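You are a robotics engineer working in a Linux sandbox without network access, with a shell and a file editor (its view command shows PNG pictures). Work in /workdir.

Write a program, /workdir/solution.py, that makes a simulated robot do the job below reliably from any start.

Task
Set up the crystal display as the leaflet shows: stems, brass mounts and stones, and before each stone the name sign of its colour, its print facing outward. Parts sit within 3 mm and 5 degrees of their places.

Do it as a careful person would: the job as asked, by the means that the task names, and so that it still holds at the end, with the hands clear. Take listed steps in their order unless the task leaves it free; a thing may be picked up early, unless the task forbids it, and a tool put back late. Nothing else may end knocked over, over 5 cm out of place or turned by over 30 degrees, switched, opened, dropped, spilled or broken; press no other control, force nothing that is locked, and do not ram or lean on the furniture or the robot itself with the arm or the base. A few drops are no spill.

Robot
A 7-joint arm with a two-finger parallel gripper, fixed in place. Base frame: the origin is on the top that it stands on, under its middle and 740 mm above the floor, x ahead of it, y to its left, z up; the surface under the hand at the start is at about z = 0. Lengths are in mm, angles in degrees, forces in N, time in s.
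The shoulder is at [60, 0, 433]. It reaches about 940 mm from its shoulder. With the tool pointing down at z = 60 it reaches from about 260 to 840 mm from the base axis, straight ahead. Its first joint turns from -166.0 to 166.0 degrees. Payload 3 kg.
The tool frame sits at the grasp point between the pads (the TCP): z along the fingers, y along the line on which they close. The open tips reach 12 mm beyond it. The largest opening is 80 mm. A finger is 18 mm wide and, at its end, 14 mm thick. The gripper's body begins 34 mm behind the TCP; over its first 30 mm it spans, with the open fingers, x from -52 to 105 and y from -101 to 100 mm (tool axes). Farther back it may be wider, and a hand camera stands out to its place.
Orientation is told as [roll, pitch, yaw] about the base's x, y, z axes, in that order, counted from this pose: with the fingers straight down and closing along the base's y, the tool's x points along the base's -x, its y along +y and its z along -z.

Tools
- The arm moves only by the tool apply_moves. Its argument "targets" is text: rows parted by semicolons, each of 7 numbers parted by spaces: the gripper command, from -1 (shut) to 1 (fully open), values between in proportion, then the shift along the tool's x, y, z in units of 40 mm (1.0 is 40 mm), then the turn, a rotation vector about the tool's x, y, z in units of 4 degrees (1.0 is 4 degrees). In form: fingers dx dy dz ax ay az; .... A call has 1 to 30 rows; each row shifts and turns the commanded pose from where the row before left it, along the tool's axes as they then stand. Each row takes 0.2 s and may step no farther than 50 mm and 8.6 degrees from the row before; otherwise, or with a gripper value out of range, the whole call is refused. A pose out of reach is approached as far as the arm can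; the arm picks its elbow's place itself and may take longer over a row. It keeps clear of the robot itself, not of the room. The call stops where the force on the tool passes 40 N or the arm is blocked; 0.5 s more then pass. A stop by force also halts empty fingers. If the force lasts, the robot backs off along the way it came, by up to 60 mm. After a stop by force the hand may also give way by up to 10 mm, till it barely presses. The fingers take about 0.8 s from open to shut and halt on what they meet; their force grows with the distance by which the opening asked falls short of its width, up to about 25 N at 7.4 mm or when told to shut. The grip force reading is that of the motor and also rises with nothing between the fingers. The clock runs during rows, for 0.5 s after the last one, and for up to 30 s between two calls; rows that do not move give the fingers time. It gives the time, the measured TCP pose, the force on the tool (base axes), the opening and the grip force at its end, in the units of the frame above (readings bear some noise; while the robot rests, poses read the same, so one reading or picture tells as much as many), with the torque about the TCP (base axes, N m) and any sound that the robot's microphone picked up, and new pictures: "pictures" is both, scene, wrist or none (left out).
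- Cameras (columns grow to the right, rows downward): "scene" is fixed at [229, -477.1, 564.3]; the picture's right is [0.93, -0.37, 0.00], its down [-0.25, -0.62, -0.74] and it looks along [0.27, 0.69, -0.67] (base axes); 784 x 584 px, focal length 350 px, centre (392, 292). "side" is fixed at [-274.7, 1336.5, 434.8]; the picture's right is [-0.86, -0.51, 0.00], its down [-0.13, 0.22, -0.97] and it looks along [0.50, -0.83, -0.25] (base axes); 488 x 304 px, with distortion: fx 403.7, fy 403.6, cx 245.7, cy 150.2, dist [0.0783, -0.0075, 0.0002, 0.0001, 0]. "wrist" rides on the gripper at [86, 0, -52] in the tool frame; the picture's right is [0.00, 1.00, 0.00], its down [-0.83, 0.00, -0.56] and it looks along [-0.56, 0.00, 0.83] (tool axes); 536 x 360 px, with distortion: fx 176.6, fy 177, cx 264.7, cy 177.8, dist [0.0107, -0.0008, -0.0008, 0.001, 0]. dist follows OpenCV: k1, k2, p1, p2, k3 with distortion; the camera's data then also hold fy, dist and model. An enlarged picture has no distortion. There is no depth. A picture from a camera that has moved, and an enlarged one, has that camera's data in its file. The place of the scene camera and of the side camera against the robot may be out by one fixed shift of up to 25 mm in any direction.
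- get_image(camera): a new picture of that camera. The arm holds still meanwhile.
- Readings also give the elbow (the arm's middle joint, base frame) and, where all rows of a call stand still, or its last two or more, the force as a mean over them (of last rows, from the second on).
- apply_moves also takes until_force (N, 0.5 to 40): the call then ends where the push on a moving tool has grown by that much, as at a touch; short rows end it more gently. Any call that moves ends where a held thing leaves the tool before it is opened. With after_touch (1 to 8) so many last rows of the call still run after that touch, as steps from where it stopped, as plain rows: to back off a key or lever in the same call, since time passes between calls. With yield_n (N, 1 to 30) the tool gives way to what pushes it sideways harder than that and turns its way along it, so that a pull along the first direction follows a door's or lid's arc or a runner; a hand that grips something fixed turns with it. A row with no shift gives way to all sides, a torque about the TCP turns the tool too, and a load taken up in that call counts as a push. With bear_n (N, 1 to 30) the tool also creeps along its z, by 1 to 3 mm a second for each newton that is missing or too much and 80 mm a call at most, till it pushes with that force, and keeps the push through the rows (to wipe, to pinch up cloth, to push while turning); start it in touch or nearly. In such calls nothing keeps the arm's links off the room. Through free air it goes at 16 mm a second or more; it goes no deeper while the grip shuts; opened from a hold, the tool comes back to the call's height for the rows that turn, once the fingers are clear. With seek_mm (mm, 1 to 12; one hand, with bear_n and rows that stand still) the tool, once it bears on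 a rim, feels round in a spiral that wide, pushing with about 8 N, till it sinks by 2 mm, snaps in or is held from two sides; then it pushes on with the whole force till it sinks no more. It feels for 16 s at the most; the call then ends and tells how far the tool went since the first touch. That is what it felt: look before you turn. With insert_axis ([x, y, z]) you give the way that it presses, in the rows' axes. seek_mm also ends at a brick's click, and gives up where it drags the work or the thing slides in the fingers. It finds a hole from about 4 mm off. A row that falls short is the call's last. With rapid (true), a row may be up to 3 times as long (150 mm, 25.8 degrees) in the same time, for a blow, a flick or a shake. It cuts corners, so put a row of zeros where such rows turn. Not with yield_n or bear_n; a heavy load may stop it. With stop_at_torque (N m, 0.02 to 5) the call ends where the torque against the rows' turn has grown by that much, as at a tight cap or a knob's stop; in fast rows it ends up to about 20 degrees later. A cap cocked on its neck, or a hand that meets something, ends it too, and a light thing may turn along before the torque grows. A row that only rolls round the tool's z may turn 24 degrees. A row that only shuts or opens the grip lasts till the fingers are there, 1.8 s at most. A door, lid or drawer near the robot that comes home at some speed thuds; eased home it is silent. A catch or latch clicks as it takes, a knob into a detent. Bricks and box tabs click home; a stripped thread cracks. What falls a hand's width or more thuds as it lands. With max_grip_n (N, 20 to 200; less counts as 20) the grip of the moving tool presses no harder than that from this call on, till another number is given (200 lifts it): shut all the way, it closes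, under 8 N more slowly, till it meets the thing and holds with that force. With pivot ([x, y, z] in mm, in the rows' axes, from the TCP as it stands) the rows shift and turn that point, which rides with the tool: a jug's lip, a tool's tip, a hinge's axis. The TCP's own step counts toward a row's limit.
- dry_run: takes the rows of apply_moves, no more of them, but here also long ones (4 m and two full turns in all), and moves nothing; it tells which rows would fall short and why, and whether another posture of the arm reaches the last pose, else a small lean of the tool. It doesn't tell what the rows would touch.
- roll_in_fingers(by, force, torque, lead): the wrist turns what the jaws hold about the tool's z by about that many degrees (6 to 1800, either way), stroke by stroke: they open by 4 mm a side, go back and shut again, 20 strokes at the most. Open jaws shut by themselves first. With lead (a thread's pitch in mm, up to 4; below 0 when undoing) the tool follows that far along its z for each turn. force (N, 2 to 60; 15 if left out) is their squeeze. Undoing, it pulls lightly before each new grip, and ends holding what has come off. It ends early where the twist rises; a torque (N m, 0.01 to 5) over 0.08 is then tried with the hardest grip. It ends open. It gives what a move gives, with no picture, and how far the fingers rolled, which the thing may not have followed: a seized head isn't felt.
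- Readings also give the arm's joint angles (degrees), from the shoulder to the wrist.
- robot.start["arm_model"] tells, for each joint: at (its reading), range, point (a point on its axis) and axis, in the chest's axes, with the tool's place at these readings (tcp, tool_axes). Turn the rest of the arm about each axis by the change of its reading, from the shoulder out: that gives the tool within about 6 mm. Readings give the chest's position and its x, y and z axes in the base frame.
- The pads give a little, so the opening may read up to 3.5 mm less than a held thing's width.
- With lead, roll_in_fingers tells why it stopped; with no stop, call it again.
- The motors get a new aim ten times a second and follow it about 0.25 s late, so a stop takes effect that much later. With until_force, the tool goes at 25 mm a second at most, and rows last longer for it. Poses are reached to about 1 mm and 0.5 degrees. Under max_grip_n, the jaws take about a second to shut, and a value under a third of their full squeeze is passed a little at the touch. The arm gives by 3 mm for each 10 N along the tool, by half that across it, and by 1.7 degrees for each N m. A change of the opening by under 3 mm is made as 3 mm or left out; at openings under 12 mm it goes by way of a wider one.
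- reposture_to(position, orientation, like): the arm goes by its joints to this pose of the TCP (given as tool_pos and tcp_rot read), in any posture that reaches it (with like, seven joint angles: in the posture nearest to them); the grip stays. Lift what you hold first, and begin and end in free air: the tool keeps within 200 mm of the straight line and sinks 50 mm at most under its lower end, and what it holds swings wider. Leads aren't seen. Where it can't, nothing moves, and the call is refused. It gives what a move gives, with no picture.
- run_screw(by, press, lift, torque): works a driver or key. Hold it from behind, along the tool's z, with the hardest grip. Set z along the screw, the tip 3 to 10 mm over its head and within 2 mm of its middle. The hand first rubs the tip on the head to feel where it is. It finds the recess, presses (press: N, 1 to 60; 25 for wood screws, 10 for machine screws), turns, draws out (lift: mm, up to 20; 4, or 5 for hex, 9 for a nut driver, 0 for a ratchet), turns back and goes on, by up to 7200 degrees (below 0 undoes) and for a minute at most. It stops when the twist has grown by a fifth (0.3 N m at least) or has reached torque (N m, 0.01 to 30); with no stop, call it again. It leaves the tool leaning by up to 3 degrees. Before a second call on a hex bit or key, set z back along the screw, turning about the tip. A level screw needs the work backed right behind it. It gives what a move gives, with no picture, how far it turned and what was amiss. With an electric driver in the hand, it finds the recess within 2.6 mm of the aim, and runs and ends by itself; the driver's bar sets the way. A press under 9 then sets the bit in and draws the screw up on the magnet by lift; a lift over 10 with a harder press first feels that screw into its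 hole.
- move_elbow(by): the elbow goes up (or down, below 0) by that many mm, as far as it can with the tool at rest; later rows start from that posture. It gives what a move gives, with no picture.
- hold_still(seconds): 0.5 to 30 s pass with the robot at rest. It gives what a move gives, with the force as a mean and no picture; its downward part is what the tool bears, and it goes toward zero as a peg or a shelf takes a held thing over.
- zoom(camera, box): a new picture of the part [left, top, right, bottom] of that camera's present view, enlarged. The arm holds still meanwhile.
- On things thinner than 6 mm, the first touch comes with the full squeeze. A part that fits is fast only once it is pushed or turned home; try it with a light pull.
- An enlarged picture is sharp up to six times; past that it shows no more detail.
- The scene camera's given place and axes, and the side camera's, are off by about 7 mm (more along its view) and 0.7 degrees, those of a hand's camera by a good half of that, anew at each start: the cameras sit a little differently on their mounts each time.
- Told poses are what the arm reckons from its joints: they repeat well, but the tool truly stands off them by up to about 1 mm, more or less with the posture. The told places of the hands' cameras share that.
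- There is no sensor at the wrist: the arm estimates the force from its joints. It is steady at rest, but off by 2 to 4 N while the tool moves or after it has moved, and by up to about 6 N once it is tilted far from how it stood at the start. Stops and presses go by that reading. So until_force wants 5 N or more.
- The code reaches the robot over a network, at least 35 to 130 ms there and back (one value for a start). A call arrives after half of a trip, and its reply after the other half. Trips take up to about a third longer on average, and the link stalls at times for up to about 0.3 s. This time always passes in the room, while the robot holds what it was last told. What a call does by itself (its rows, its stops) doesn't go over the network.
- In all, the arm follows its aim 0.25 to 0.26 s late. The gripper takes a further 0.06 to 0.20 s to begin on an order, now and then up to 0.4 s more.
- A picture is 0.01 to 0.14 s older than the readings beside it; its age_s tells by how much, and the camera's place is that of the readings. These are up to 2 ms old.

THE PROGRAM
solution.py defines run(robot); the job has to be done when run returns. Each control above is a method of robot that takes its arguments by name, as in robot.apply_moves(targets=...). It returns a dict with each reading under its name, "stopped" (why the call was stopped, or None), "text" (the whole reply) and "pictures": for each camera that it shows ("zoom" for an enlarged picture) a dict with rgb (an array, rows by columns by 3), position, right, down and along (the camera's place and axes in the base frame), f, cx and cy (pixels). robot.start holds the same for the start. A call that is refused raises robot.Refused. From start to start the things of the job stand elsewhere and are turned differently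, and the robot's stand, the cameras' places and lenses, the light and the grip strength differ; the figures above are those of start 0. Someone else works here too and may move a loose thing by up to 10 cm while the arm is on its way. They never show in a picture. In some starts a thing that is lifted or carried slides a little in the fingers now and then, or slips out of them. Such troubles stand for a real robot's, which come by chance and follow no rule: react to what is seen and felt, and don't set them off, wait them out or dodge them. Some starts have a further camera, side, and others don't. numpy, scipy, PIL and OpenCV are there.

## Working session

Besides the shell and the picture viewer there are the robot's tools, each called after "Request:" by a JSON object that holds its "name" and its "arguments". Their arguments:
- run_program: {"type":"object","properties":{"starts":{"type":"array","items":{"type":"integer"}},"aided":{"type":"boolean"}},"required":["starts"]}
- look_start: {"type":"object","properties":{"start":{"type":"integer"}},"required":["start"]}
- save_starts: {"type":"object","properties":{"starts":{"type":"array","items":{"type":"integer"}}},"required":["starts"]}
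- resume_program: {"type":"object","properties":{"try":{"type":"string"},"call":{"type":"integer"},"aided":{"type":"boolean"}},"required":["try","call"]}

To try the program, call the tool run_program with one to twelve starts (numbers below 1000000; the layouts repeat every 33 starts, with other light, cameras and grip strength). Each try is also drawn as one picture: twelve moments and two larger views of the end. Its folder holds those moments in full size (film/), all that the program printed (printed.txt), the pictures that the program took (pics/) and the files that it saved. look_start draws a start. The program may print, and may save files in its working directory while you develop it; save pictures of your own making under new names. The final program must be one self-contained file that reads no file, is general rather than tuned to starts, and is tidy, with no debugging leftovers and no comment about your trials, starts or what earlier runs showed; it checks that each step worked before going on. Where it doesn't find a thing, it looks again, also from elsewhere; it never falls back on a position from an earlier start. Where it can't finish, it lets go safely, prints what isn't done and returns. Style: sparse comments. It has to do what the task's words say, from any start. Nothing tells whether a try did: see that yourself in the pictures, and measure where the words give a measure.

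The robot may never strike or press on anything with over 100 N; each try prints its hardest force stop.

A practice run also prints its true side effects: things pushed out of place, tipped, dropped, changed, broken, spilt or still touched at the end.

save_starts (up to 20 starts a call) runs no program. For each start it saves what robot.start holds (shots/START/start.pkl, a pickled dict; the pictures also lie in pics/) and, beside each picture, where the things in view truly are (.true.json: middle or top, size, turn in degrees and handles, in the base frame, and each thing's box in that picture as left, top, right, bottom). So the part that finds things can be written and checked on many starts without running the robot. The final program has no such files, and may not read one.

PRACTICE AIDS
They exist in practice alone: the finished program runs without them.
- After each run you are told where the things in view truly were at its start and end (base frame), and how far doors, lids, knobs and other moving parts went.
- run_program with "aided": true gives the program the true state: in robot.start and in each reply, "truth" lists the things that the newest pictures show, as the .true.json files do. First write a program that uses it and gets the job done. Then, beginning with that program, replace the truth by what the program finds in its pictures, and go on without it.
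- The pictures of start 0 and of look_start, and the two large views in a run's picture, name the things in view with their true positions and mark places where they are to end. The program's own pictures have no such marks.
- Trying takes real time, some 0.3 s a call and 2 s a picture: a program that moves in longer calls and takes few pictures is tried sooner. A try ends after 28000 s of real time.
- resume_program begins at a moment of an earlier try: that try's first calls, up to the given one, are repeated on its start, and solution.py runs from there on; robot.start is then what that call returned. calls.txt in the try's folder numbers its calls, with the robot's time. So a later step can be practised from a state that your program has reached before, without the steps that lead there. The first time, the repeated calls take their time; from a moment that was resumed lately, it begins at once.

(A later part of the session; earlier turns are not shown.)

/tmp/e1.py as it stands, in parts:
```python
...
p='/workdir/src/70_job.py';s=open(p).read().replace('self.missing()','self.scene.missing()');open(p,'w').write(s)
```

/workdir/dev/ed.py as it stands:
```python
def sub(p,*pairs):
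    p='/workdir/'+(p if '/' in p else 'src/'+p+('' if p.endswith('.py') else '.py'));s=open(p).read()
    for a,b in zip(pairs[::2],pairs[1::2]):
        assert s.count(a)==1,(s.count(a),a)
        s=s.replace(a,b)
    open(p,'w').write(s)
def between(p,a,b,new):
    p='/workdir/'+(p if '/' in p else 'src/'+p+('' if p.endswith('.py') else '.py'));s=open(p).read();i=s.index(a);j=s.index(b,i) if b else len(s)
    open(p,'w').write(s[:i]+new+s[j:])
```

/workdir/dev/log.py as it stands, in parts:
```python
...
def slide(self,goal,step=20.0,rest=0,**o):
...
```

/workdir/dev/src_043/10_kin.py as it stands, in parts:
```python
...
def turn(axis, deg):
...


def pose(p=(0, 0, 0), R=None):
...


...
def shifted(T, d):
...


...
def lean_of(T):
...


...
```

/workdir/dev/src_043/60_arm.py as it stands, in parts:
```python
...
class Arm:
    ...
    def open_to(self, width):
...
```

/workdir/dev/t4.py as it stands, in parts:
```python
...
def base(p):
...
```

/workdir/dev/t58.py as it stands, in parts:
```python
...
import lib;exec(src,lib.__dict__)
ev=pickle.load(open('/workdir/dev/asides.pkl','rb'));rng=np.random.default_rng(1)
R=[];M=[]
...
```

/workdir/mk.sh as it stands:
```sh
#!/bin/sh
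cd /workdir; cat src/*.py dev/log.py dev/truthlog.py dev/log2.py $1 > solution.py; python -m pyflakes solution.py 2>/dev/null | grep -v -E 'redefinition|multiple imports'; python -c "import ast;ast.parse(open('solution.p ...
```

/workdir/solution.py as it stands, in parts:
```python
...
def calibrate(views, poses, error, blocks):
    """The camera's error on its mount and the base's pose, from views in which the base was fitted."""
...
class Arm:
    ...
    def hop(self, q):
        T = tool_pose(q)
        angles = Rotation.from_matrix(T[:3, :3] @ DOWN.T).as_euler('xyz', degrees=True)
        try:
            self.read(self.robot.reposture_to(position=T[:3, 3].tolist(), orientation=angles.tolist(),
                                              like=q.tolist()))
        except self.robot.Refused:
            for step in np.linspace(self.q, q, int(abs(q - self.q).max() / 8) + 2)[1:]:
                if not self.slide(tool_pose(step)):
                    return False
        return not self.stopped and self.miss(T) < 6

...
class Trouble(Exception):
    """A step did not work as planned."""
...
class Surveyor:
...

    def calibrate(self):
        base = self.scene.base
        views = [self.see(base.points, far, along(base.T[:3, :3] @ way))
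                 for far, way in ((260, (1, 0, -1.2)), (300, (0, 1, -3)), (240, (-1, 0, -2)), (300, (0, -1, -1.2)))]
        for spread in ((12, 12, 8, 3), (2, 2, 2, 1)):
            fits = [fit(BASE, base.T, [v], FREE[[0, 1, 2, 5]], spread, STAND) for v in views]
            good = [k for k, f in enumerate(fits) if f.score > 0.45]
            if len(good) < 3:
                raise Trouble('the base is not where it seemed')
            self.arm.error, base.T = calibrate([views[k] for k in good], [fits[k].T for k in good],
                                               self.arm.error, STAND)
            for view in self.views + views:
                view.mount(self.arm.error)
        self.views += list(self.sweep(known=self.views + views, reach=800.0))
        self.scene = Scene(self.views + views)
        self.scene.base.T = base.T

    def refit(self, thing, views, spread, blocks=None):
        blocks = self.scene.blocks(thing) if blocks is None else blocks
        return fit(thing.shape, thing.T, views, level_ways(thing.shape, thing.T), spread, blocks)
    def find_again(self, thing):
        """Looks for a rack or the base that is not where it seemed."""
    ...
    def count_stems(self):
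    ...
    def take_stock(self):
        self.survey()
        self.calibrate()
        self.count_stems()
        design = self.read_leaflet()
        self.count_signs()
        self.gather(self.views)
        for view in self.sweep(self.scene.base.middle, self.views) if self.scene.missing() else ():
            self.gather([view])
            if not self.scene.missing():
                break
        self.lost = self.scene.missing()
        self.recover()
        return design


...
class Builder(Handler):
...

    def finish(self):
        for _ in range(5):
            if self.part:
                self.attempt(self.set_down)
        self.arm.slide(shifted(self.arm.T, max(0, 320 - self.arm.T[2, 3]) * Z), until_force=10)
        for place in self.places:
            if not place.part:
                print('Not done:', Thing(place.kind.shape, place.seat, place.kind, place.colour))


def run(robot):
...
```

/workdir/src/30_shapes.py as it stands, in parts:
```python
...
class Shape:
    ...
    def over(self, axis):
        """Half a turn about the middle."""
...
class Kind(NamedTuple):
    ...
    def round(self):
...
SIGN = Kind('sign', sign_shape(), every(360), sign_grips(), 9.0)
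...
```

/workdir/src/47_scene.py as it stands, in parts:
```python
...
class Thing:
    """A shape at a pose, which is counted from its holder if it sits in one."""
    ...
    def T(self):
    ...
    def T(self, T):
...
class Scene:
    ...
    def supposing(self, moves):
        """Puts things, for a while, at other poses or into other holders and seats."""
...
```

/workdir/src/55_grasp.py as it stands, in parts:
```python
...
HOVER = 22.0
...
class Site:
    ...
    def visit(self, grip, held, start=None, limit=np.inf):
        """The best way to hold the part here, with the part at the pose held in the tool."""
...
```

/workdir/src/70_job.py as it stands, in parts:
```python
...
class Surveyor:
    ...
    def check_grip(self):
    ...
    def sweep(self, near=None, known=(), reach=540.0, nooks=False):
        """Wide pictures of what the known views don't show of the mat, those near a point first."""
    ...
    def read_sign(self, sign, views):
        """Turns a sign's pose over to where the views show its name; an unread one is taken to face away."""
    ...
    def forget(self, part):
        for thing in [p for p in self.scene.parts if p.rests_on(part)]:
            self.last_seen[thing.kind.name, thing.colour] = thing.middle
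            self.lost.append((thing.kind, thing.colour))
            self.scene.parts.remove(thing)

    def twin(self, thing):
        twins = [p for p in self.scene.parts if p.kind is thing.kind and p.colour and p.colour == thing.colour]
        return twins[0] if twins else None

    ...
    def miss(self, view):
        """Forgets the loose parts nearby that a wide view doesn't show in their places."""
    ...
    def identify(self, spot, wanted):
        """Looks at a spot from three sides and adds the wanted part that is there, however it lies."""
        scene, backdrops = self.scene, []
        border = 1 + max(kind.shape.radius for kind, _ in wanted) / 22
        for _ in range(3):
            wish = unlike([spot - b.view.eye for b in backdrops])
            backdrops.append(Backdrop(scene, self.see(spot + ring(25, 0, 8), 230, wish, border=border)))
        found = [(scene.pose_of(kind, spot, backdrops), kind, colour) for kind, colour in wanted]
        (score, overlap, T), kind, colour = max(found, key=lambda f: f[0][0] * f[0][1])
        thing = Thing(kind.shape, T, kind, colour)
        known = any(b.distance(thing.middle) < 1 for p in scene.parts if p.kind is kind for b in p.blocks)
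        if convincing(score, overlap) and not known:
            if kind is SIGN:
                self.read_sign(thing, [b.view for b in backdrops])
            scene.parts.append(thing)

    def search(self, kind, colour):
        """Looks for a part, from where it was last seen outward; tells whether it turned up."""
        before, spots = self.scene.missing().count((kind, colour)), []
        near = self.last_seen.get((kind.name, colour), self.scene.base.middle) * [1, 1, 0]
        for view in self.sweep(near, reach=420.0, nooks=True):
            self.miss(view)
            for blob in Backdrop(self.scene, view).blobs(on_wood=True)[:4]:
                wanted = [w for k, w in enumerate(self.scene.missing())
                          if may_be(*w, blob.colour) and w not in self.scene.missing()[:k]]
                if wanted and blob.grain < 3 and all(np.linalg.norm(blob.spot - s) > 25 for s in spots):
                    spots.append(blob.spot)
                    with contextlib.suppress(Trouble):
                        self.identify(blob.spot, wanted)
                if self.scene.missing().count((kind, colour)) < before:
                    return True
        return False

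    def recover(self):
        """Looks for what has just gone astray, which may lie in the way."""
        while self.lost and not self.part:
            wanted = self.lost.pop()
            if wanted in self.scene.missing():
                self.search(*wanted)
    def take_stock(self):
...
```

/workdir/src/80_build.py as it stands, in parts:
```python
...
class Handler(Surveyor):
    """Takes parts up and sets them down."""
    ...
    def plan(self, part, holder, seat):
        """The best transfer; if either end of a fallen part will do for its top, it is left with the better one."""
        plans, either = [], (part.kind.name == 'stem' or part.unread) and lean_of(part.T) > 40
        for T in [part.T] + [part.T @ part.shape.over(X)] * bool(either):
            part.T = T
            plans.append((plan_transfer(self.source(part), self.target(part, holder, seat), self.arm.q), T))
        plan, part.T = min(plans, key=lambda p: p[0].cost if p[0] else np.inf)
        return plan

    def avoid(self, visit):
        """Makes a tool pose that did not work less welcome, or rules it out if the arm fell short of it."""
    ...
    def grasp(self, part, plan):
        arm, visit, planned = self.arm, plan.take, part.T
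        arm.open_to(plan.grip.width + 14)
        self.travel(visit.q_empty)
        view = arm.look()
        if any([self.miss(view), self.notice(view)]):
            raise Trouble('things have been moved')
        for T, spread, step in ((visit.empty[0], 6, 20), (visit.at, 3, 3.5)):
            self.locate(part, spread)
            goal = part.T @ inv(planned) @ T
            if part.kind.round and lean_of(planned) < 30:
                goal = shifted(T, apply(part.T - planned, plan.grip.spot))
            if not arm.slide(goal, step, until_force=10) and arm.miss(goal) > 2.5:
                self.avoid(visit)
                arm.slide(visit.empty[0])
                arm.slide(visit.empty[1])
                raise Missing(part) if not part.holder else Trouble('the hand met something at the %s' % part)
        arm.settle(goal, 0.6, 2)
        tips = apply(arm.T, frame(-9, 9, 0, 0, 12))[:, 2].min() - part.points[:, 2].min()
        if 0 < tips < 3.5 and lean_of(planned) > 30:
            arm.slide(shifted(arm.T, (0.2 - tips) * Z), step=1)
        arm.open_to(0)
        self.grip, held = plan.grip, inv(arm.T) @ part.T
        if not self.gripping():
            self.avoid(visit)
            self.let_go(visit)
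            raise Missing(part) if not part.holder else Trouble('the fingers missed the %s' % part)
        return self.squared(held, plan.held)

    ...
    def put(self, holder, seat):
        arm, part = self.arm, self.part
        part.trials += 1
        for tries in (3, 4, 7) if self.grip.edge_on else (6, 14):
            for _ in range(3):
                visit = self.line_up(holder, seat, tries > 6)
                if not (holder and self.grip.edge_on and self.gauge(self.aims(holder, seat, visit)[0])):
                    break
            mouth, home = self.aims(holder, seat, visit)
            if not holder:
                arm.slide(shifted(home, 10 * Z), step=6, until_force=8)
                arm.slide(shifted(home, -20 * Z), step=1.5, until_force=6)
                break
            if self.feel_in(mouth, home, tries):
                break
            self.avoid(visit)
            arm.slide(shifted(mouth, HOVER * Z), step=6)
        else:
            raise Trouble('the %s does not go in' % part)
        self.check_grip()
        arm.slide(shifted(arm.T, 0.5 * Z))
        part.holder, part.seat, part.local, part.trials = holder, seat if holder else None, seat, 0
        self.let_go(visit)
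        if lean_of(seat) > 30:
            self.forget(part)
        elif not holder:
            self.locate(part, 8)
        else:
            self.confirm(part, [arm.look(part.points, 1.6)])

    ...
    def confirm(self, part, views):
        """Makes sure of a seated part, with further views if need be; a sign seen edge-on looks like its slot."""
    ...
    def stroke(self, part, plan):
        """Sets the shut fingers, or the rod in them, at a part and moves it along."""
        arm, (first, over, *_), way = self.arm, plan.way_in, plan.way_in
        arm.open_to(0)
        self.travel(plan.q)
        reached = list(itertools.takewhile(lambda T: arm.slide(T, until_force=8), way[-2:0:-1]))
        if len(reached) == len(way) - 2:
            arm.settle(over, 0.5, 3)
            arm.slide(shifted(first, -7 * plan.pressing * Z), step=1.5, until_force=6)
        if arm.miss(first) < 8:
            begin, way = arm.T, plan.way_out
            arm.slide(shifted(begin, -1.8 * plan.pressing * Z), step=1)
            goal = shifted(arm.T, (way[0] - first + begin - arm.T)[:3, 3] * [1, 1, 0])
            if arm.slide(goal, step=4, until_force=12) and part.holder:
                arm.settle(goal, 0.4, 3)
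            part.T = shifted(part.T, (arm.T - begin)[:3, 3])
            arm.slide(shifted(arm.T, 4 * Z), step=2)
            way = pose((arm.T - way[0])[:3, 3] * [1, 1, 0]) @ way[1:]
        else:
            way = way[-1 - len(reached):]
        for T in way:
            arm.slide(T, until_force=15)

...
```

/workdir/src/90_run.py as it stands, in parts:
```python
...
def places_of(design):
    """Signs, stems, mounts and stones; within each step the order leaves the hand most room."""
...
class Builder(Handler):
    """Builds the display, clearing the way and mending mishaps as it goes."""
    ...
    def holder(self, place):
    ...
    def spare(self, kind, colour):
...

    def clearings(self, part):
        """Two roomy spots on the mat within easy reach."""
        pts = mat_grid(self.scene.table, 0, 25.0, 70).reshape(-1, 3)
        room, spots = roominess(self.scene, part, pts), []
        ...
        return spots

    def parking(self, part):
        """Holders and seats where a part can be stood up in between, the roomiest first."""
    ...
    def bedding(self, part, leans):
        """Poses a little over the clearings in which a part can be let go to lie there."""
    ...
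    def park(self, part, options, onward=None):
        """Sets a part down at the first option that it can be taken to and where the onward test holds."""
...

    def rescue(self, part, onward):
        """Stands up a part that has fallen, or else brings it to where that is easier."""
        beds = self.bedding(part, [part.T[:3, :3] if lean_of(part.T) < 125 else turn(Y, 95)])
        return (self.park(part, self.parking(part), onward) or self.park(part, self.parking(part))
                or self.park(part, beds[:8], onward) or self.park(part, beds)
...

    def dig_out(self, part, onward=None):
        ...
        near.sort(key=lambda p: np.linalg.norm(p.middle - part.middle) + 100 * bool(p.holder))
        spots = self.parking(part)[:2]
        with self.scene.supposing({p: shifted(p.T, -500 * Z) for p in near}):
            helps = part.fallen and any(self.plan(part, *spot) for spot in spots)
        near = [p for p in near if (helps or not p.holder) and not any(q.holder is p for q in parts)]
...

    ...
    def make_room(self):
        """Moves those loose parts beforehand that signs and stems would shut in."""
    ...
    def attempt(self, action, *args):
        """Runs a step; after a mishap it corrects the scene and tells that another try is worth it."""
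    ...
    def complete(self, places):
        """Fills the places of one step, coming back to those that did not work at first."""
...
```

```bash
cd /workdir && cp -r src dev/src_047 && cat > /tmp/ed1.py <<'EOF'
import sys; sys.path.insert(0,'/workdir/dev')
from ed import *
sub('70_job',
"""            self.last_seen[thing.kind.name, thing.colour] = thing.middle
""",
"""            self.last_seen[thing.kind.name, thing.colour] = pose(thing.middle, thing.T[:3, :3])
""",
"""            if kind is SIGN:
                self.read_sign(thing, [b.view for b in backdrops])
            scene.parts.append(thing)
""",
"""            if kind is SIGN:
                thing.unread = True
                self.read_sign(thing, [b.view for b in backdrops])
            if thing.unread and thing.T[:3, 2] @ self.last_pose(kind, colour)[:3, 2] < 0:
                thing.T = thing.T @ SIGN.shape.over(X)
            scene.parts.append(thing)
""",
"""        near = self.last_seen.get((kind.name, colour), self.scene.base.middle) * [1, 1, 0]
        for view in self.sweep(near, reach=420.0, nooks=True):
""",
"""        for view in self.sweep(self.last_pose(kind, colour)[:3, 3] * [1, 1, 0], reach=420.0, nooks=True):
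""",
"""    def twin(self, thing):
""",
"""    def last_pose(self, kind, colour):
        return self.last_seen.get((kind.name, colour), self.scene.base.T)

    def twin(self, thing):
""")
sub('80_build',
"""        \"\"\"The best transfer; if either end of a fallen part will do for its top, it is left with the better one.\"\"\"
        plans, either = [], (part.kind.name == 'stem' or part.unread) and lean_of(part.T) > 40
""",
"""        \"\"\"The best transfer; either end of a fallen stem will do for its top, and it is left with the better one.\"\"\"
        plans, either = [], part.kind.name == 'stem' and lean_of(part.T) > 40
""",
"""        for T, spread, step in ((visit.empty[0], 6, 20), (visit.at, 3, 3.5)):
""",
"""        for T, spread, way_back in ((visit.empty[0], 6, visit.empty[1:]), (visit.at, 3, visit.empty)):
""",
"""            if not arm.slide(goal, step, until_force=10) and arm.miss(goal) > 2.5:
                self.avoid(visit)
                arm.slide(visit.empty[0])
                arm.slide(visit.empty[1])
""",
"""            if not arm.slide(goal, step=3.3, until_force=10) and arm.miss(goal) > 2.5:
                self.avoid(visit)
                for back in way_back:
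                    arm.slide(back)
""",
"""            arm.slide(shifted(mouth, HOVER * Z), step=6)
""",
"""            arm.slide(shifted(mouth, max(HOVER, (arm.T - mouth)[2, 3] + 5) * Z), step=6)
""",
"""itertools.takewhile(lambda T: arm.slide(T, until_force=8), way[-2:0:-1]))""",
"""itertools.takewhile(lambda T: arm.slide(T, step=3.3, until_force=8), way[-2:0:-1]))""")
sub('90_run',
"""    def rescue(self, part, onward):
        \"\"\"Stands up a part that has fallen, or else brings it to where that is easier.\"\"\"
        beds = self.bedding(part, [part.T[:3, :3] if lean_of(part.T) < 125 else turn(Y, 95)])
""",
"""    def halfway(self, part):
        \"\"\"Beds for a fallen part; one that is upside down is laid on a side.\"\"\"
        sides = [turn(Y, 95), turn(Y, -95)][:1 + (part.kind is SIGN)]
        return self.bedding(part, [part.T[:3, :3]] if lean_of(part.T) < 125 else sides)

    def rescue(self, part, onward):
        \"\"\"Stands up a part that has fallen, or else brings it to where that is easier.\"\"\"
        beds = self.halfway(part)
""",
"""        spots = self.parking(part)[:2]
        with self.scene.supposing({p: shifted(p.T, -500 * Z) for p in near}):
""",
"""        spots = self.parking(part)[:2] + self.halfway(part)[::4]
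        with self.scene.supposing({p: shifted(p.T, -500 * Z) for p in near}):
""",
"""    def clearings(self, part):
""",
"""    def search(self, kind, colour):
        \"\"\"Tries a part's own seat first if it was lost over that.\"\"\"
        scene, count = self.scene, len(self.scene.parts)
        for place in [p for p in self.places if p.kind is kind and p.colour == colour and self.holder(p)]:
            part = Thing(kind.shape, place.seat, kind, colour, self.holder(place))
            taken = any(p.holder is part.holder and np.hypot(*(p.middle - part.middle)[:2]) < 20 for p in scene.parts)
            if taken or np.hypot(*(self.last_pose(kind, colour)[:3, 3] - part.middle)[:2]) > 30:
                continue
            part.unread = kind is SIGN
            scene.parts.append(part)
            try:
                self.confirm(part, [])
                place.part = part
            except Trouble as trouble:
                if not isinstance(trouble, Askew):
                    scene.parts.remove(part)
                    with contextlib.suppress(Trouble):
                        self.identify(part.middle, [(kind, colour)])
        return len(scene.parts) > count or super().search(kind, colour)

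    def clearings(self, part):
""")
EOF
python /tmp/ed1.py && python dev/lint.py | head -1; grep -n "search\|last_seen" dev/log2.py dev/log.py dev/truthlog.py | cut -c1-260; sed -n 1,37p dev/log2.py | cut -c1-200
```

```text
undefined set()
dev/log2.py:21:_wrap(Surveyor,'search',lambda s,k,c:print('SEARCH',k.name,c,'#%d'%len(SHOTS),clock(s)),lambda s,r,k,c:print('SEARCHED',r,'#%d'%len(SHOTS)))

def _wrap(cls,name,before=None,after=None):
    f=getattr(cls,name)
    def g(self,*a,**k):
        if before: before(self,*a)
        r=f(self,*a,**k)
        if after: after(self,r,*a)
        return r
    setattr(cls,name,g)
clock=lambda s:'t=%.0f'%s.arm.reply['clock']
_wrap(Handler,'grasp',lambda s,p,plan:print('TAKE',p,p.T[:3,3].round(),'cost %.1f'%plan.cost,tuple(plan.grip),'tilt %d/%d'%(angle(plan.take.at[:3,2],-Z),angle(plan.leave.at[:3,2],-Z)),'lean %d'%lean_o
_wrap(Handler,'put',lambda s,h,seat:print('PUT',s.part,((h.T@seat) if h else seat)[:3,3].round(1),'on',(h if h.kind else 'block') if h else 'mat',clock(s)))
_wrap(Handler,'feel_in',None,lambda s,r,mouth,home,n:print('FEEL',s.part,r,(s.arm.T-mouth)[:3,3],'toolx',mouth[:2,0].round(1),'pecks',PECKS[0]))
_wrap(Handler,'hold_in',None,lambda s,r,v:print('SLID' if r else 'HOLD',[w.n for w in v],s.part,s.held[:3,3].round(1),versus(s.part.kind,s.part.colour,s.part.T)))
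_wrap(Handler,'gauge',lambda s,m:setattr(s,'_h',s.held),lambda s,r,m:print('SQUARED',len(SHOTS),s.part,'moved',(inv(s._h)@s.held)[:3,3].round(1),versus(SIGN,s.part.colour,s.part.T)))
_wrap(Handler,'sits',None,lambda s,r,p,v:print('SITS' if r else 'NOTSITS',p,(p.T-p.home)[:3,3]+(p.T-p.home)[:3,:3]@p.shape.middle,'lean %.1f'%lean_of(p.T),'sway %.1f'%np.linalg.norm(p.sway),[w.n for w
_wrap(Handler,'stroke',lambda s,p,st:print('STROKE',p,'press' if st.pressing else 'rod' if s.part else 'side',p.middle.round(),(st.way_out[0]-st.way_in[0])[:3,3].round(1),'tilt %d'%angle(st.way_in[0][
_wrap(Handler,'nudge',None,lambda s,r,d,f:print('SHOVE',d.round(1),'went',r.round(1)))
_wrap(Handler,'drag',lambda s,h,d:print('DRAG',h,d,h.holder.T[:3,3],yaw_of(h.holder.T)),lambda s,r,h,d:print('DRAGGED',h.holder.T[:3,3],yaw_of(h.holder.T)))
_wrap(Surveyor,'notice',None,lambda s,r,v:r and print('NOTICE #%d'%v.n,s.scene.parts[-1],s.scene.parts[-1].T[:3,3].round()))
_wrap(Surveyor,'search',lambda s,k,c:print('SEARCH',k.name,c,'#%d'%len(SHOTS),clock(s)),lambda s,r,k,c:print('SEARCHED',r,'#%d'%len(SHOTS)))
_wrap(Surveyor,'read_sign',None,lambda s,r,p,v:print('READ' if len(v)>1 or p.unread else '  read',p,'unread' if p.unread else 'read','lean %.0f'%lean_of(p.T),'front',-p.T[:3,0].round(1)))
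_wrap(Handler,'push',None,lambda s,r,p,*a:print('PUSH',p,r,p.middle.round()))
_wrap(Builder,'rescue',lambda s,p,o:print('RESCUE',p,'real %.0f'%(time.time()-T0)))
_wrap(Builder,'dig_out',lambda s,p,*o:print('DIG',p,'real %.0f'%(time.time()-T0)))
def snap(sc): return dict(table=sc.table,mat=sc.mat,things=[t.T for t in sc.things],parts=[(p.kind.name,p.shape.height,p.colour,p.T) for p in sc.parts])
def ident(sc,r,kind,spot,bd):
    m=apply(r[2],kind.shape.middle);colour=next((c for c,k in STONES.items() if k is kind),None)
    print('IDENT #%d'%bd[0].view.n,kind.name,colour or '','score %.2f ov %.2f'%r[:2],m.round(),versus(kind,colour,r[2]))
    IDENTS.append(([b.view.n for b in bd],spot,(kind.name,kind.shape.height,colour),snap(sc),r,true_of(kind,colour,m)))
_wrap(Scene,'pose_of',None,ident)
_wrap(Surveyor,'forget',lambda s,p:print('FORGET',p,p.T[:3,3].round(),clock(s)))
_wrap(Surveyor,'take_stock',None,lambda s,r:print('STOCK',r,'base',s.scene.base.T[:3,3],yaw_of(s.scene.base.T),[(str(p),p.T[:2,3].round().tolist()) for p in s.scene.parts if not p.holder],clock(s)))
PECKS=[0];BUILDER=[];_nt=next_try
def next_try(tried,spread):
    PECKS[0]=len(tried)+1;return _nt(tried,spread)
def evaluate(B):
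```

```bash
cd /workdir && cat > dev/e48.py <<'EOF'

SEATDROP=set()
_feel=Handler.feel_in
def feel_in(self,mouth,home,tries):
    key=(self.part.kind.name,self.part.colour,tuple((mouth@self.held)[:2,3]//30))
    if self.part.kind is SIGN or any(k[:2]==key[:2] and sum(q[:2]==key[:2] for q in SEATDROP)>=(1 if key[1] else 2) or k==key for k in SEATDROP): return _feel(self,mouth,home,tries)
    SEATDROP.add(key);arm=self.arm;print('TESTDROP',self.part,arm.T[:3,3].round())
    arm.open_to(arm.opening+14);arm.slide(shifted(arm.T,25*Z));arm.open_to(0);self.check_grip()
    return _feel(self,mouth,home,tries)
Handler.feel_in=feel_in
def build(self):
    self.places = places_of(self.take_stock())
    signs = self.places[:5]
    self.make_room()
    signs.sort(key=self.urgency)
    self.complete(signs[:4])
    for part in self.spare(SIGN,signs[4].colour):
        try:
            if self.park(part,self.bedding(part,[turn(Y,-95)])):
                self.last_seen['sign',part.colour]=self.last_seen['sign',part.colour]@pose(R=turn(X,180));print('TESTDROP flipped',part)
        except Trouble as t: print('Trouble',t)
    self.recover()
    self.complete(signs)
    self.attempt(self.inspect)
    self.complete(signs)
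    stones=[p for p in self.places if p.kind.name=='stone' and p.colour in('purple','pink')]
    steps=[[p.below.below for p in stones],[p.below for p in stones],stones]
    self.places=signs+sum(steps,[])
    for _ in range(2):
        for s in [signs]+steps: self.complete(s)
        self.attempt(self.inspect)
        if all(p.part for p in self.places): break
Builder.build=build
EOF
./mk.sh dev/e48.py && echo ok
```

```text
ok
```

Request:
{"name": "run_program", "arguments": {"starts": [211,212,213,216], "aided": true}}

```text
start 211: the program ran to its end; ended at 1266 s after 821 calls; force stops 0; side effects: none; picture: runs/048_start211/film.png
truly, at the start (base frame, mm): short brass stem middle [410.0, 535.0, 42.0], turned -90.0 degrees; brass mount middle [403.0, 335.0, 13.0], turned 117.0 degrees; purple amethyst stone middle [489.0, 10.0, 33.0], turned 98.0 degrees; purple name sign middle [290.0, 9.0, 28.0], turned -112.0 degrees; medium brass stem middle [410.0, 635.0, 57.0], turned -90.0 degrees; brass mount middle [307.0, 487.0, 13.0], turned -23.0 degrees; pink rose quartz stone middle [176.0, -160.0, 22.0], turned -157.0 degrees; pink name sign middle [364.0, -21.0, 28.0], turned -112.0 degrees; long brass stem middle [410.0, 685.0, 72.0], turned -90.0 degrees; brass mount middle [156.0, 752.0, 13.0], turned -48.0 degrees; green malachite stone middle [363.0, -116.0, 29.0], turned -71.0 degrees; green name sign middle [215.0, 39.0, 28.0], turned -112.0 degrees; medium brass stem middle [410.0, 485.0, 57.0], turned -90.0 degrees; brass mount middle [288.0, 646.0, 13.0], turned 180.0 degrees; blue lapis stone middle [547.0, -20.0, 35.0], turned -58.0 degrees; blue name sign middle [327.0, -6.0, 28.0], turned -112.0 degrees
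truly, at the end (base frame, mm): short brass stem middle [298.0, 394.0, 44.0], turned -88.0 degrees; brass mount middle [299.0, 331.0, 104.0], turned 131.0 degrees; purple amethyst stone middle [299.0, 394.0, 114.0], turned -152.0 degrees; purple name sign middle [246.0, 394.0, 40.0], turned -90.0 degrees; medium brass stem middle [410.0, 635.0, 57.0], turned -90.0 degrees; brass mount middle [298.0, 394.0, 74.0], turned -6.0 degrees; pink rose quartz stone middle [299.0, 332.0, 133.0], turned -131.0 degrees; pink name sign middle [246.0, 332.0, 40.0], turned -90.0 degrees; long brass stem middle [410.0, 685.0, 72.0], turned -90.0 degrees; brass mount middle [156.0, 752.0, 13.0], turned -48.0 degrees; green malachite stone middle [363.0, -116.0, 29.0], turned -71.0 degrees; green name sign middle [246.0, 270.0, 40.0], turned -90.0 degrees; medium brass stem middle [299.0, 332.0, 59.0], turned -90.0 degrees; brass mount middle [288.0, 646.0, 13.0], turned 180.0 degrees; blue lapis stone middle [547.0, -20.0, 35.0], turned -58.0 degrees; blue name sign middle [246.0, 208.0, 40.0], turned -90.0 degrees

start 212: the program ran to its end; ended at 1331 s after 812 calls; force stops 0; side effects: none; picture: runs/048_start212/film.png
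truly, at the start (base frame, mm): short brass stem middle [695.0, 106.0, 42.0], turned -139.0 degrees; brass mount middle [558.0, 5.0, 13.0], turned -1.0 degrees; purple amethyst stone middle [114.0, -460.0, 33.0], turned 118.0 degrees; purple name sign middle [186.0, -182.0, 28.0], turned -163.0 degrees; medium brass stem middle [770.0, 172.0, 57.0], turned -139.0 degrees; brass mount middle [423.0, 284.0, 13.0], turned -127.0 degrees; pink rose quartz stone middle [344.0, -373.0, 22.0], turned 20.0 degrees; pink name sign middle [209.0, -258.0, 28.0], turned -163.0 degrees; long brass stem middle [807.0, 205.0, 72.0], turned -139.0 degrees; brass mount middle [617.0, 167.0, 13.0], turned -62.0 degrees; green malachite stone middle [309.0, -297.0, 29.0], turned 14.0 degrees; green name sign middle [163.0, -105.0, 28.0], turned -163.0 degrees; medium brass stem middle [657.0, 72.0, 57.0], turned -139.0 degrees; brass mount middle [463.0, -110.0, 13.0], turned 113.0 degrees; blue lapis stone middle [383.0, -490.0, 35.0], turned 87.0 degrees; blue name sign middle [198.0, -220.0, 28.0], turned -163.0 degrees
truly, at the end (base frame, mm): short brass stem middle [489.0, 68.0, 44.0], turned -134.0 degrees; brass mount middle [489.0, 67.0, 74.0], turned 8.0 degrees; purple amethyst stone middle [490.0, 68.0, 114.0], turned 164.0 degrees; purple name sign middle [453.0, 104.0, 40.0], turned -135.0 degrees; medium brass stem middle [770.0, 172.0, 57.0], turned -139.0 degrees; brass mount middle [423.0, 284.0, 13.0], turned -127.0 degrees; pink rose quartz stone middle [446.0, 23.0, 133.0], turned 63.0 degrees; pink name sign middle [409.0, 61.0, 40.0], turned -135.0 degrees; long brass stem middle [807.0, 205.0, 72.0], turned -139.0 degrees; brass mount middle [617.0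, 167.0, 13.0], turned -62.0 degrees; green malachite stone middle [309.0, -297.0, 29.0], turned 14.0 degrees; green name sign middle [365.0, 16.0, 40.0], turned -135.0 degrees; medium brass stem middle [446.0, 24.0, 59.0], turned -150.0 degrees; brass mount middle [446.0, 24.0, 104.0], turned 144.0 degrees; blue lapis stone middle [383.0, -490.0, 35.0], turned 87.0 degrees; blue name sign middle [321.0, -27.0, 40.0], turned -135.0 degrees

start 213: the program ran to its end; ended at 1751 s after 1232 calls; force stops 0; side effects: none; picture: runs/048_start213/film.png
truly, at the start (base frame, mm): short brass stem middle [298.0, 205.0, 42.0], turned -94.0 degrees; brass mount middle [377.0, 149.0, 13.0], turned -170.0 degrees; purple amethyst stone middle [141.0, -247.0, 33.0], turned -15.0 degrees; purple name sign middle [319.0, -406.0, 28.0], turned -81.0 degrees; medium brass stem middle [304.0, 305.0, 57.0], turned -94.0 degrees; brass mount middle [223.0, 104.0, 13.0], turned -7.0 degrees; pink rose quartz stone middle [324.0, -655.0, 22.0], turned -70.0 degrees; pink name sign middle [399.0, -394.0, 28.0], turned -81.0 degrees; long brass stem middle [307.0, 355.0, 72.0], turned -94.0 degrees; brass mount middle [429.0, -127.0, 13.0], turned 110.0 degrees; green malachite stone middle [361.0, -527.0, 29.0], turned -6.0 degrees; green name sign middle [240.0, -418.0, 28.0], turned -81.0 degrees; medium brass stem middle [295.0, 155.0, 57.0], turned -94.0 degrees; brass mount middle [393.0, 83.0, 13.0], turned -146.0 degrees; blue lapis stone middle [507.0, -411.0, 35.0], turned -121.0 degrees; blue name sign middle [359.0, -400.0, 28.0], turned -81.0 degrees
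truly, at the end (base frame, mm): short brass stem middle [298.0, -6.0, 44.0], turned -136.0 degrees; brass mount middle [377.0, 149.0, 13.0], turned -170.0 degrees; purple amethyst stone middle [299.0, -6.0, 114.0], turned 90.0 degrees; purple name sign middle [246.0, -6.0, 40.0], turned -90.0 degrees; medium brass stem middle [304.0, 304.0, 57.0], turned -94.0 degrees; brass mount middle [223.0, 104.0, 13.0], turned -7.0 degrees; pink rose quartz stone middle [298.0, -68.0, 133.0], turned -179.0 degrees; pink name sign middle [246.0, -68.0, 40.0], turned -90.0 degrees; long brass stem middle [307.0, 354.0, 72.0], turned -94.0 degrees; brass mount middle [298.0, -68.0, 104.0], turned 81.0 degrees; green malachite stone middle [361.0, -527.0, 29.0], turned -6.0 degrees; green name sign middle [246.0, -130.0, 40.0], turned -90.0 degrees; medium brass stem middle [298.0, -67.0, 59.0], turned -135.0 degrees; brass mount middle [298.0, -6.0, 74.0], turned -130.0 degrees; blue lapis stone middle [507.0, -411.0, 35.0], turned -121.0 degrees; blue name sign middle [246.0, -192.0, 40.0], turned -90.0 degrees

start 216: the program ran to its end; ended at 1269 s after 836 calls; force stops 0; side effects: none; picture: runs/048_start216/film.png
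truly, at the start (base frame, mm): short brass stem middle [310.0, 35.0, 42.0], turned -90.0 degrees; brass mount middle [24.0, -214.0, 13.0], turned -2.0 degrees; purple amethyst stone middle [241.0, -572.0, 33.0], turned -87.0 degrees; purple name sign middle [207.0, -460.0, 28.0], turned -93.0 degrees; medium brass stem middle [310.0, 135.0, 57.0], turned -90.0 degrees; brass mount middle [323.0, -98.0, 13.0], turned -114.0 degrees; pink rose quartz stone middle [240.0, -758.0, 22.0], turned -26.0 degrees; pink name sign middle [287.0, -465.0, 28.0], turned -93.0 degrees; long brass stem middle [310.0, 185.0, 72.0], turned -90.0 degrees; brass mount middle [235.0, 235.0, 13.0], turned 88.0 degrees; green malachite stone middle [364.0, -582.0, 29.0], turned -170.0 degrees; green name sign middle [127.0, -456.0, 28.0], turned -93.0 degrees; medium brass stem middle [310.0, -15.0, 57.0], turned -90.0 degrees; brass mount middle [411.0, 205.0, 13.0], turned 113.0 degrees; blue lapis stone middle [220.0, -639.0, 35.0], turned -106.0 degrees; blue name sign middle [247.0, -462.0, 28.0], turned -93.0 degrees
truly, at the end (base frame, mm): short brass stem middle [220.0, -118.0, 44.0], turned -162.0 degrees; brass mount middle [221.0, -180.0, 105.0], turned 58.0 degrees; purple amethyst stone middle [220.0, -118.0, 114.0], turned -89.0 degrees; purple name sign middle [168.0, -118.0, 40.0], turned -89.0 degrees; medium brass stem middle [310.0, 135.0, 57.0], turned -90.0 degrees; brass mount middle [220.0, -117.0, 74.0], turned -126.0 degrees; pink rose quartz stone middle [222.0, -179.0, 133.0], turned 169.0 degrees; pink name sign middle [169.0, -181.0, 40.0], turned -89.0 degrees; long brass stem middle [310.0, 185.0, 72.0], turned -90.0 degrees; brass mount middle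 [235.0, 235.0, 13.0], turned 88.0 degrees; green malachite stone middle [364.0, -582.0, 29.0], turned -170.0 degrees; green name sign middle [170.0, -242.0, 40.0], turned -89.0 degrees; medium brass stem middle [221.0, -180.0, 59.0], turned -131.0 degrees; brass mount middle [411.0, 205.0, 13.0], turned 113.0 degrees; blue lapis stone middle [220.0, -639.0, 35.0], turned -106.0 degrees; blue name sign middle [171.0, -304.0, 40.0], turned -89.0 degrees
```

```bash
cd /workdir && for s in 211 213; do echo "== $s"; grep -E '^(TESTDROP|Trouble|Not done|EVAL|Traceback|READ|  read.*lean 1[0-9][0-9]|DIG|PUT .* on mat|IDENT|SEARCHED F)' runs/048_start$s/printed.txt | grep -v 'not where' | sed -E 's/  +/ /g; s/ t=.*//' | cut -c1-110 | head -36; done; for s in 212 216; do echo "== $s"; grep -E '^(TESTDROP f|Trouble|Not done|EVAL|Traceback|DIG|SEARCHED F)' runs/048_start$s/printed.txt | grep -v 'not where' | cut -c1-140; done
```

```text
== 211
PUT pink sign [ 458.8 -225.5 18.9] on mat
TESTDROP flipped pink sign
IDENT #73 sign score 0.46 ov 0.94 [ 460. -243. 2.] err [ 0.6 -0.3 0. ] lean 90/90
READ pink sign unread lean 90 front [ 0. 0. -1.]
IDENT #80 sign score 0.59 ov 0.90 [ 462. -242. 4.] err [0.5 1. 2.1] lean 96/90
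READ pink sign unread lean 96 front [ 0. 0.1 -1. ]
IDENT #87 sign score 0.68 ov 0.96 [ 468. -248. 2.] err [1.1 0.8 0. ] lean 90/90
READ pink sign unread lean 90 front [ 0. 0. -1.]
 read pink sign read lean 179 front [-1. -0. -0.]
Trouble: the pink sign sits askew
DIG pink sign real 416
DIG pink sign real 467
PUT pink sign [ 74.7 381.9 18.9] on mat
IDENT #122 sign score 0.56 ov 0.88 [ 60. 382. 2.] err [-0.5 -0.4 0. ] lean 90/90
READ pink sign read lean 90 front [-0. 0. 1.]
TESTDROP 60 mm stem [297. 394. 101.]
TESTDROP 90 mm stem [298. 333. 122.]
TESTDROP mount [298. 395. 120.]
TESTDROP mount [297. 333. 151.]
TESTDROP purple stone [297. 395. 147.]
TESTDROP pink stone [296. 333. 162.]
EVAL 16 worst 389.3 [('brass mount', [0.5, -2.0, -1.4], 0), ('medium brass stem', [113.9, 239.2, 12.7], 0), ('
== 213
PUT blue sign [ 107. -520. 18.9] on mat
TESTDROP flipped blue sign
IDENT #62 sign score 0.49 ov 0.91 [ 106. -538. 2.] err [ 0.8 -0.9 0. ] lean 90/90
READ blue sign unread lean 90 front [ 0. -0. -1.]
IDENT #77 sign score 0.75 ov 0.61 [ 199. -196. -1.] err [ 0.9 -0.6 -2.6] lean 108/90
READ blue sign read lean 72 front [ 0.3 -0.1 1. ]
PUT blue sign [ 104.5 -552.9 15.8] on mat
IDENT #87 sign score 0.58 ov 0.92 [ 108. -534. 2.] err [ 0.4 -0.5 0. ] lean 90/90
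READ blue sign read lean 90 front [-0. 0. 1.]
Trouble: the blue sign does not go in
Trouble: the blue sign sits too awkwardly in the fingers
PUT blue sign [ 119.2 -548.5 15.9] on mat
IDENT #106 sign score 0.62 ov 0.92 [ 108. -537. 2.] err [-0.8 -0.5 0. ] lean 90/90
READ blue sign read lean 90 front [0. 0. 1.]
Trouble: the blue sign does not go in
Trouble: the blue sign does not go in
Trouble: the blue sign sits too awkwardly in the fingers
PUT blue sign [ 107.3 -553.8 16. ] on mat
IDENT #129 sign score 0.54 ov 0.90 [ 110. -539. 2.] err [ 1.9 -1.1 0. ] lean 90/90
READ blue sign read lean 90 front [-0. -0. 1.]
TESTDROP 60 mm stem [299. -6. 100.]
TESTDROP 90 mm stem [298. -68. 121.]
TESTDROP mount [299. -6. 120.]
TESTDROP mount [299. -68. 148.]
TESTDROP purple stone [301. -5. 153.]
TESTDROP pink stone [299. -69. 160.]
EVAL 16 worst 361.4 [('brass mount', [77.4, 155.5, -61.8], 0), ('medium brass stem', [3.8, 310.2, 13.3], 0), (
== 212
TESTDROP flipped blue sign
EVAL 16 worst 347.0 [('medium brass stem', [124.6, 271.9, 14.5], 0), ('brass mount', [-199.7, 105.3, -60.6], 0), ('long brass stem', [127.4,
== 216
TESTDROP flipped blue sign
Trouble: the blue sign sits askew
DIG blue sign real 428
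DIG blue sign real 495
EVAL 16 worst 379.8 [('medium brass stem', [94.7, 250.7, 13.6], 0), ('long brass stem', [95.6, 300.7, 28.6], 0), ('brass mount', [21.5, 352.
```

```bash
cd /workdir && cat > /tmp/ed2.py <<'EOF'
import sys; sys.path.insert(0,'/workdir/dev')
from ed import *
sub('70_job',
"""    def calibrate(self):
        base = self.scene.base
""",
"""    def calibrate(self):
        \"\"\"Finds how the camera sits on its mount from views of the base; tells whether they showed it.\"\"\"
        base = self.scene.base
""",
"""                raise Trouble('the base is not where it seemed')
""",
"""                return False
""",
"""        self.scene.base.T = base.T

""",
"""        self.scene.base.T = base.T
        return True

""",
"""        self.calibrate()
        self.count_stems()
""",
"""        if not self.calibrate():
            self.find_again(self.scene.base)
            if not self.calibrate():
                raise Trouble('the base was not found')
        self.count_stems()
""")
sub('90_run',
"""    def finish(self):
        for _ in range(5):
            if self.part:
                self.attempt(self.set_down)
        self.arm.slide(shifted(self.arm.T, max(0, 320 - self.arm.T[2, 3]) * Z), until_force=10)
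""",
"""    def finish(self):
        arm = self.arm
        for _ in range(5):
            if self.part:
                self.attempt(self.set_down)
        if self.part:
            arm.slide(shifted(arm.T, -arm.T[2, 3] * Z), until_force=6)
            arm.open_to(arm.opening + 10)
        arm.slide(shifted(arm.T, max(0, 320 - arm.T[2, 3]) * Z), until_force=10)
""",
"""    except Trouble as trouble:
        print('Not done:', trouble)
""",
"""    except (Trouble, robot.Refused) as trouble:
        print('Not done:', trouble)
""")
EOF
python /tmp/ed2.py && cat src/*.py > solution.py && python dev/lint.py | head -2; sed -n 1,30p src/10_kin.py; cat src/45_layout.py src/48_leaflet.py
```

```text
undefined set()
["print('Trouble:', trouble)", "print('Not done:', Thing(place.kind.shape, place.seat, place.kind, place.colour))", "print('Not done:', trouble)"]
"""Sets up the crystal display as the leaflet shows it: signs, stems, mounts, stones.

Everything is found with the wrist camera, by fitting known shapes to edges. Each part is measured before it is taken,
in the fingers and in its seat; one that has been moved or has fallen is searched for and taken up again."""

import contextlib
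import itertools
from typing import NamedTuple

import cv2
import numpy as np
from scipy import ndimage, optimize, signal
from scipy.spatial import ConvexHull, KDTree
from scipy.spatial.transform import Rotation

# ---------------------------------------------------------------- poses

X, Y, Z = np.eye(3)
DOWN = np.diag([-1.0, 1.0, -1.0])


def unit(v):
    v = np.asarray(v, float)
    return v / np.maximum(np.linalg.norm(v, axis=-1, keepdims=True), 1e-12)


def turn(axis, deg):
    return Rotation.from_rotvec(np.asarray(axis, float) * deg, degrees=True).as_matrix()




# ---------------------------------------------------------------- the layout of the table

LEVEL = FREE[[0, 1, 5]]


def level_grid(T, x_range, y_range, z, cell):
    x, y = np.meshgrid(np.arange(*x_range, cell), np.arange(*y_range, cell), indexing='ij')
    return apply(T, np.stack([x, y, np.full(x.shape, float(z))], -1))


def mat_grid(table, z, cell, border=0.0):
    return level_grid(table, *[(border - h, h - border) for h in MAT_HALF], z, cell)


def mosaic(views, pts, blocks):
    """Colours of a grid of points, mostly from the steepest view, and which of them were seen."""
    total, weight = np.zeros(pts.shape), np.zeros(pts.shape[:2])
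    for view in views:
        w = view.sees(pts, blocks) * unit(view.eye - pts)[..., 2] ** 20
        total += w[..., None] * view.colours(pts)
        weight += w
    return total / np.maximum(weight, 1e-30)[..., None], weight > 0


def mat_colour(rgb):
    """The colour of the dark, grey mat among some pixels."""
    rgb = rgb.reshape(-1, 3)
    dark = rgb[rgb.max(1) <= np.percentile(rgb.max(1), 45)]
    spread = np.ptp(dark, axis=1) / (dark.max(1) + 10)
    return np.median(dark[spread <= np.percentile(spread, 60)], 0)


def stands_out(rgb, mat):
    """0 on the mat, 1 where a pixel is brighter or more coloured than it."""
    level = np.log((rgb + 8) / (mat + 8))
    return np.clip(np.maximum((level.max(-1) - 0.6) / 0.35, (np.ptp(level, axis=-1) - 0.18) / 0.2), 0, 1)


def matches(image, pts, allowed, pattern, size, yaws, count):
    """Level poses at which a pattern, a function of x and y, best matches a grid's values."""
    step = pts[1, 0] - pts[0, 0]
    cell = np.linalg.norm(step)
    x, y = np.meshgrid(*[np.arange(-int(size / cell), int(size / cell) + 1) * cell] * 2, indexing='ij')
    scores = []
    for c, s in zip(np.cos(np.radians(yaws)), np.sin(np.radians(yaws))):
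        kernel = np.float32(pattern(c * x + s * y, c * y - s * x))
        scores.append(cv2.filter2D(np.float32(image), -1, kernel, borderType=cv2.BORDER_CONSTANT))
    top, which = np.where(allowed, np.max(scores, 0), -9), np.argmax(scores, 0)
    found = []
    for _ in range(count):
        i = np.unravel_index(top.argmax(), top.shape)
        found.append(upright(*pts[i][:2], 0, np.degrees(np.arctan2(step[1], step[0])) + yaws[which[i]]))
        top[np.linalg.norm(pts - pts[i], axis=-1) < 30] = -9
    return found


def rectangle(half, depth):
    def pattern(x, y):
        out = np.maximum(abs(x) - half[0], abs(y) - half[1])
        inner, border = (out < -2) & (out > -depth), (out > 4) & (out < 18)
        return inner / inner.sum() - border / border.sum()
    return pattern


def find_table(views):
    """The fit of the mat (x toward the wall) and its colour."""
    pts = level_grid(np.eye(4), (-450, 1200), (-1100, 1100), 0, 7.0)
    rgb, seen = mosaic(views, pts, [b.grown(12) for b in STAND])
    near = np.linalg.norm(pts[..., :2] - SHOULDER[:2], axis=-1)
    mat = mat_colour(rgb[seen & (near < 480)])
    image = seen * (0.5 - stands_out(rgb, mat))
    T, = matches(image, pts, near < 650, rectangle(MAT_HALF, 90), 720, np.arange(-90, 90, 1.5), 1)
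    if T[:3, 0] @ T[:3, 3] < 0:
        T = T @ upright(0, 0, 0, 180)
    return fit(MAT, T, views, LEVEL, (9, 9, 1), STAND), mat


def find_leaflet(views, table, mat):
    """The leaflet's fit, from the bright stretch of its lower edge."""
    def pattern(deep, aside):
        aside = abs(aside) - SHEET_WIDTH / 2
        inner = (deep > 2) & (deep < 150) & (aside < -0.3 * deep)
        border = (deep < -2) & (deep > -30) & (aside < 0)
        ends = (abs(deep) < 20) & (aside > 8) & (aside < 40)
        return inner / inner.sum() - 0.6 * border / border.sum() - 0.3 * ends / ends.sum()

    pts = mat_grid(table, 0, 4.0)
    rgb, seen = mosaic(views, pts, STAND)
    level = np.log((rgb + 8) / (mat + 8))
    paper = seen * np.clip((level.min(-1) - 0.4) / 0.3, 0, 1) * np.clip((0.55 - np.ptp(level, axis=-1)) / 0.2, 0, 1)
    return max((fit(LEAFLET, T, views, LEVEL, (15, 25, 4), STAND)
                for T in matches(paper, pts, seen, pattern, 280, np.arange(-21, 22, 3), 2)), key=lambda f: f.score)


def find_block(shape, views, table, mat, blocks):
    """The fit of a wooden block that stands on the mat, clear of other blocks."""
    half = shape.blocks[0].half
    pts = mat_grid(table, shape.height, 4.0, 20)
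    rgb, seen = mosaic(views, pts, [b.grown(3) for b in blocks])
    image = seen * (stands_out(rgb, mat) - 0.3)
    allowed = np.min([b.distance(pts * [1, 1, 0] + 10 * Z) for b in blocks], 0) > half[:2].min() - 5
    allowed = ndimage.binary_erosion(allowed, iterations=2)
    guesses = matches(image, pts, allowed, rectangle(half, 22), np.hypot(*half[:2]) + 24, np.arange(-90, 90, 3), 4)
    fits = [fit(shape, T @ upright(0, 0, 0, t), views, LEVEL, (16, 16, 4), blocks)
            for T in guesses for t in (0, 180)[:1 + (shape is BASE)]]
    return max(fits, key=lambda f: f.score * min(1, f.seen))


# ---------------------------------------------------------------- reading the leaflet

def read_design(view, T):
    """Colour and stem length for each place, from the leaflet's view from above and its finished display."""
    pts = level_grid(T @ SHEET, (4, SHEET_HEIGHT / 2 - 12), (6 - SHEET_WIDTH / 2, SHEET_WIDTH / 2 - 6), 0, 0.5)
    pts = pts[::-1, ::-1]
    rgb = view.colours(pts)
    paper = cv2.blur(cv2.dilate(cv2.blur(rgb, (9, 9)), np.ones((121, 61))), (61, 61))
    hue, chroma = hue_and_chroma(rgb, paper)
    ink = view.sees(pts) & ((chroma > 0.25) | (rgb.sum(-1) < 0.6 * paper.sum(-1)))
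    ink = ndimage.binary_opening(ndimage.binary_fill_holes(ndimage.binary_opening(ink, np.ones((4, 4)))))
    count, labels, stats, _ = cv2.connectedComponentsWithStats(np.uint8(ink))
    large = 1 + np.argsort(-stats[1:, cv2.CC_STAT_AREA])[:2]
    if count < 3:
        return None
    figure, plan = sorted(large, key=lambda i: stats[i, 4] / stats[i, 2:4].prod())
    left, top, width, height, _ = stats[plan]
    if abs(width / height - 320 / 110) > 0.4:
        return None
    row = int(top + height * (0.5 - HOLE_X / 110))
    spots = [np.s_[row - 5:row + 6, u - 5:u + 6] for u in np.int32(left + width * (0.5 - PLACES / 320))]
    misses = np.array([np.median(hue_misses(hue[s].ravel()), 0) for s in spots])
    places, picks = optimize.linear_sum_assignment(misses)
    colours = [list(HUES)[k] for k in picks]

    mask = (labels == figure)[:, stats[figure, 0]:stats[figure, 0] + stats[figure, 2]]
    upper, lower = len(mask) - mask.argmax(0), mask[::-1].argmax(0)
    peaks = signal.find_peaks(upper, prominence=15, distance=25)[0]
    if len(peaks) != len(PLACES) or misses[places, picks].max() > 35:
        return None
    front = np.arange(len(lower) // 10, len(lower) * 8 // 10)
    rise = upper[peaks] - np.polyval(np.polyfit(front, lower[front], 1), peaks)
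    stones = np.array([STONES[c].shape.height for c in colours])
    match, lengths = max((np.corrcoef(rise, stones + n)[0, 1], n) for n in itertools.permutations(STEM_LENGTHS))
    return list(zip(colours, lengths)) if match > 0.97 else None
```

```bash
cd /workdir && cp solution.py dev/clean_049.py && cp -r src dev/src_049 && grep -c . solution.py && grep -n -E 'open\(|pickle|truth' solution.py | head; df -h /workdir | tail -1
```

```text
2507
/dev/vda        252G   16G   66G  19% /
```

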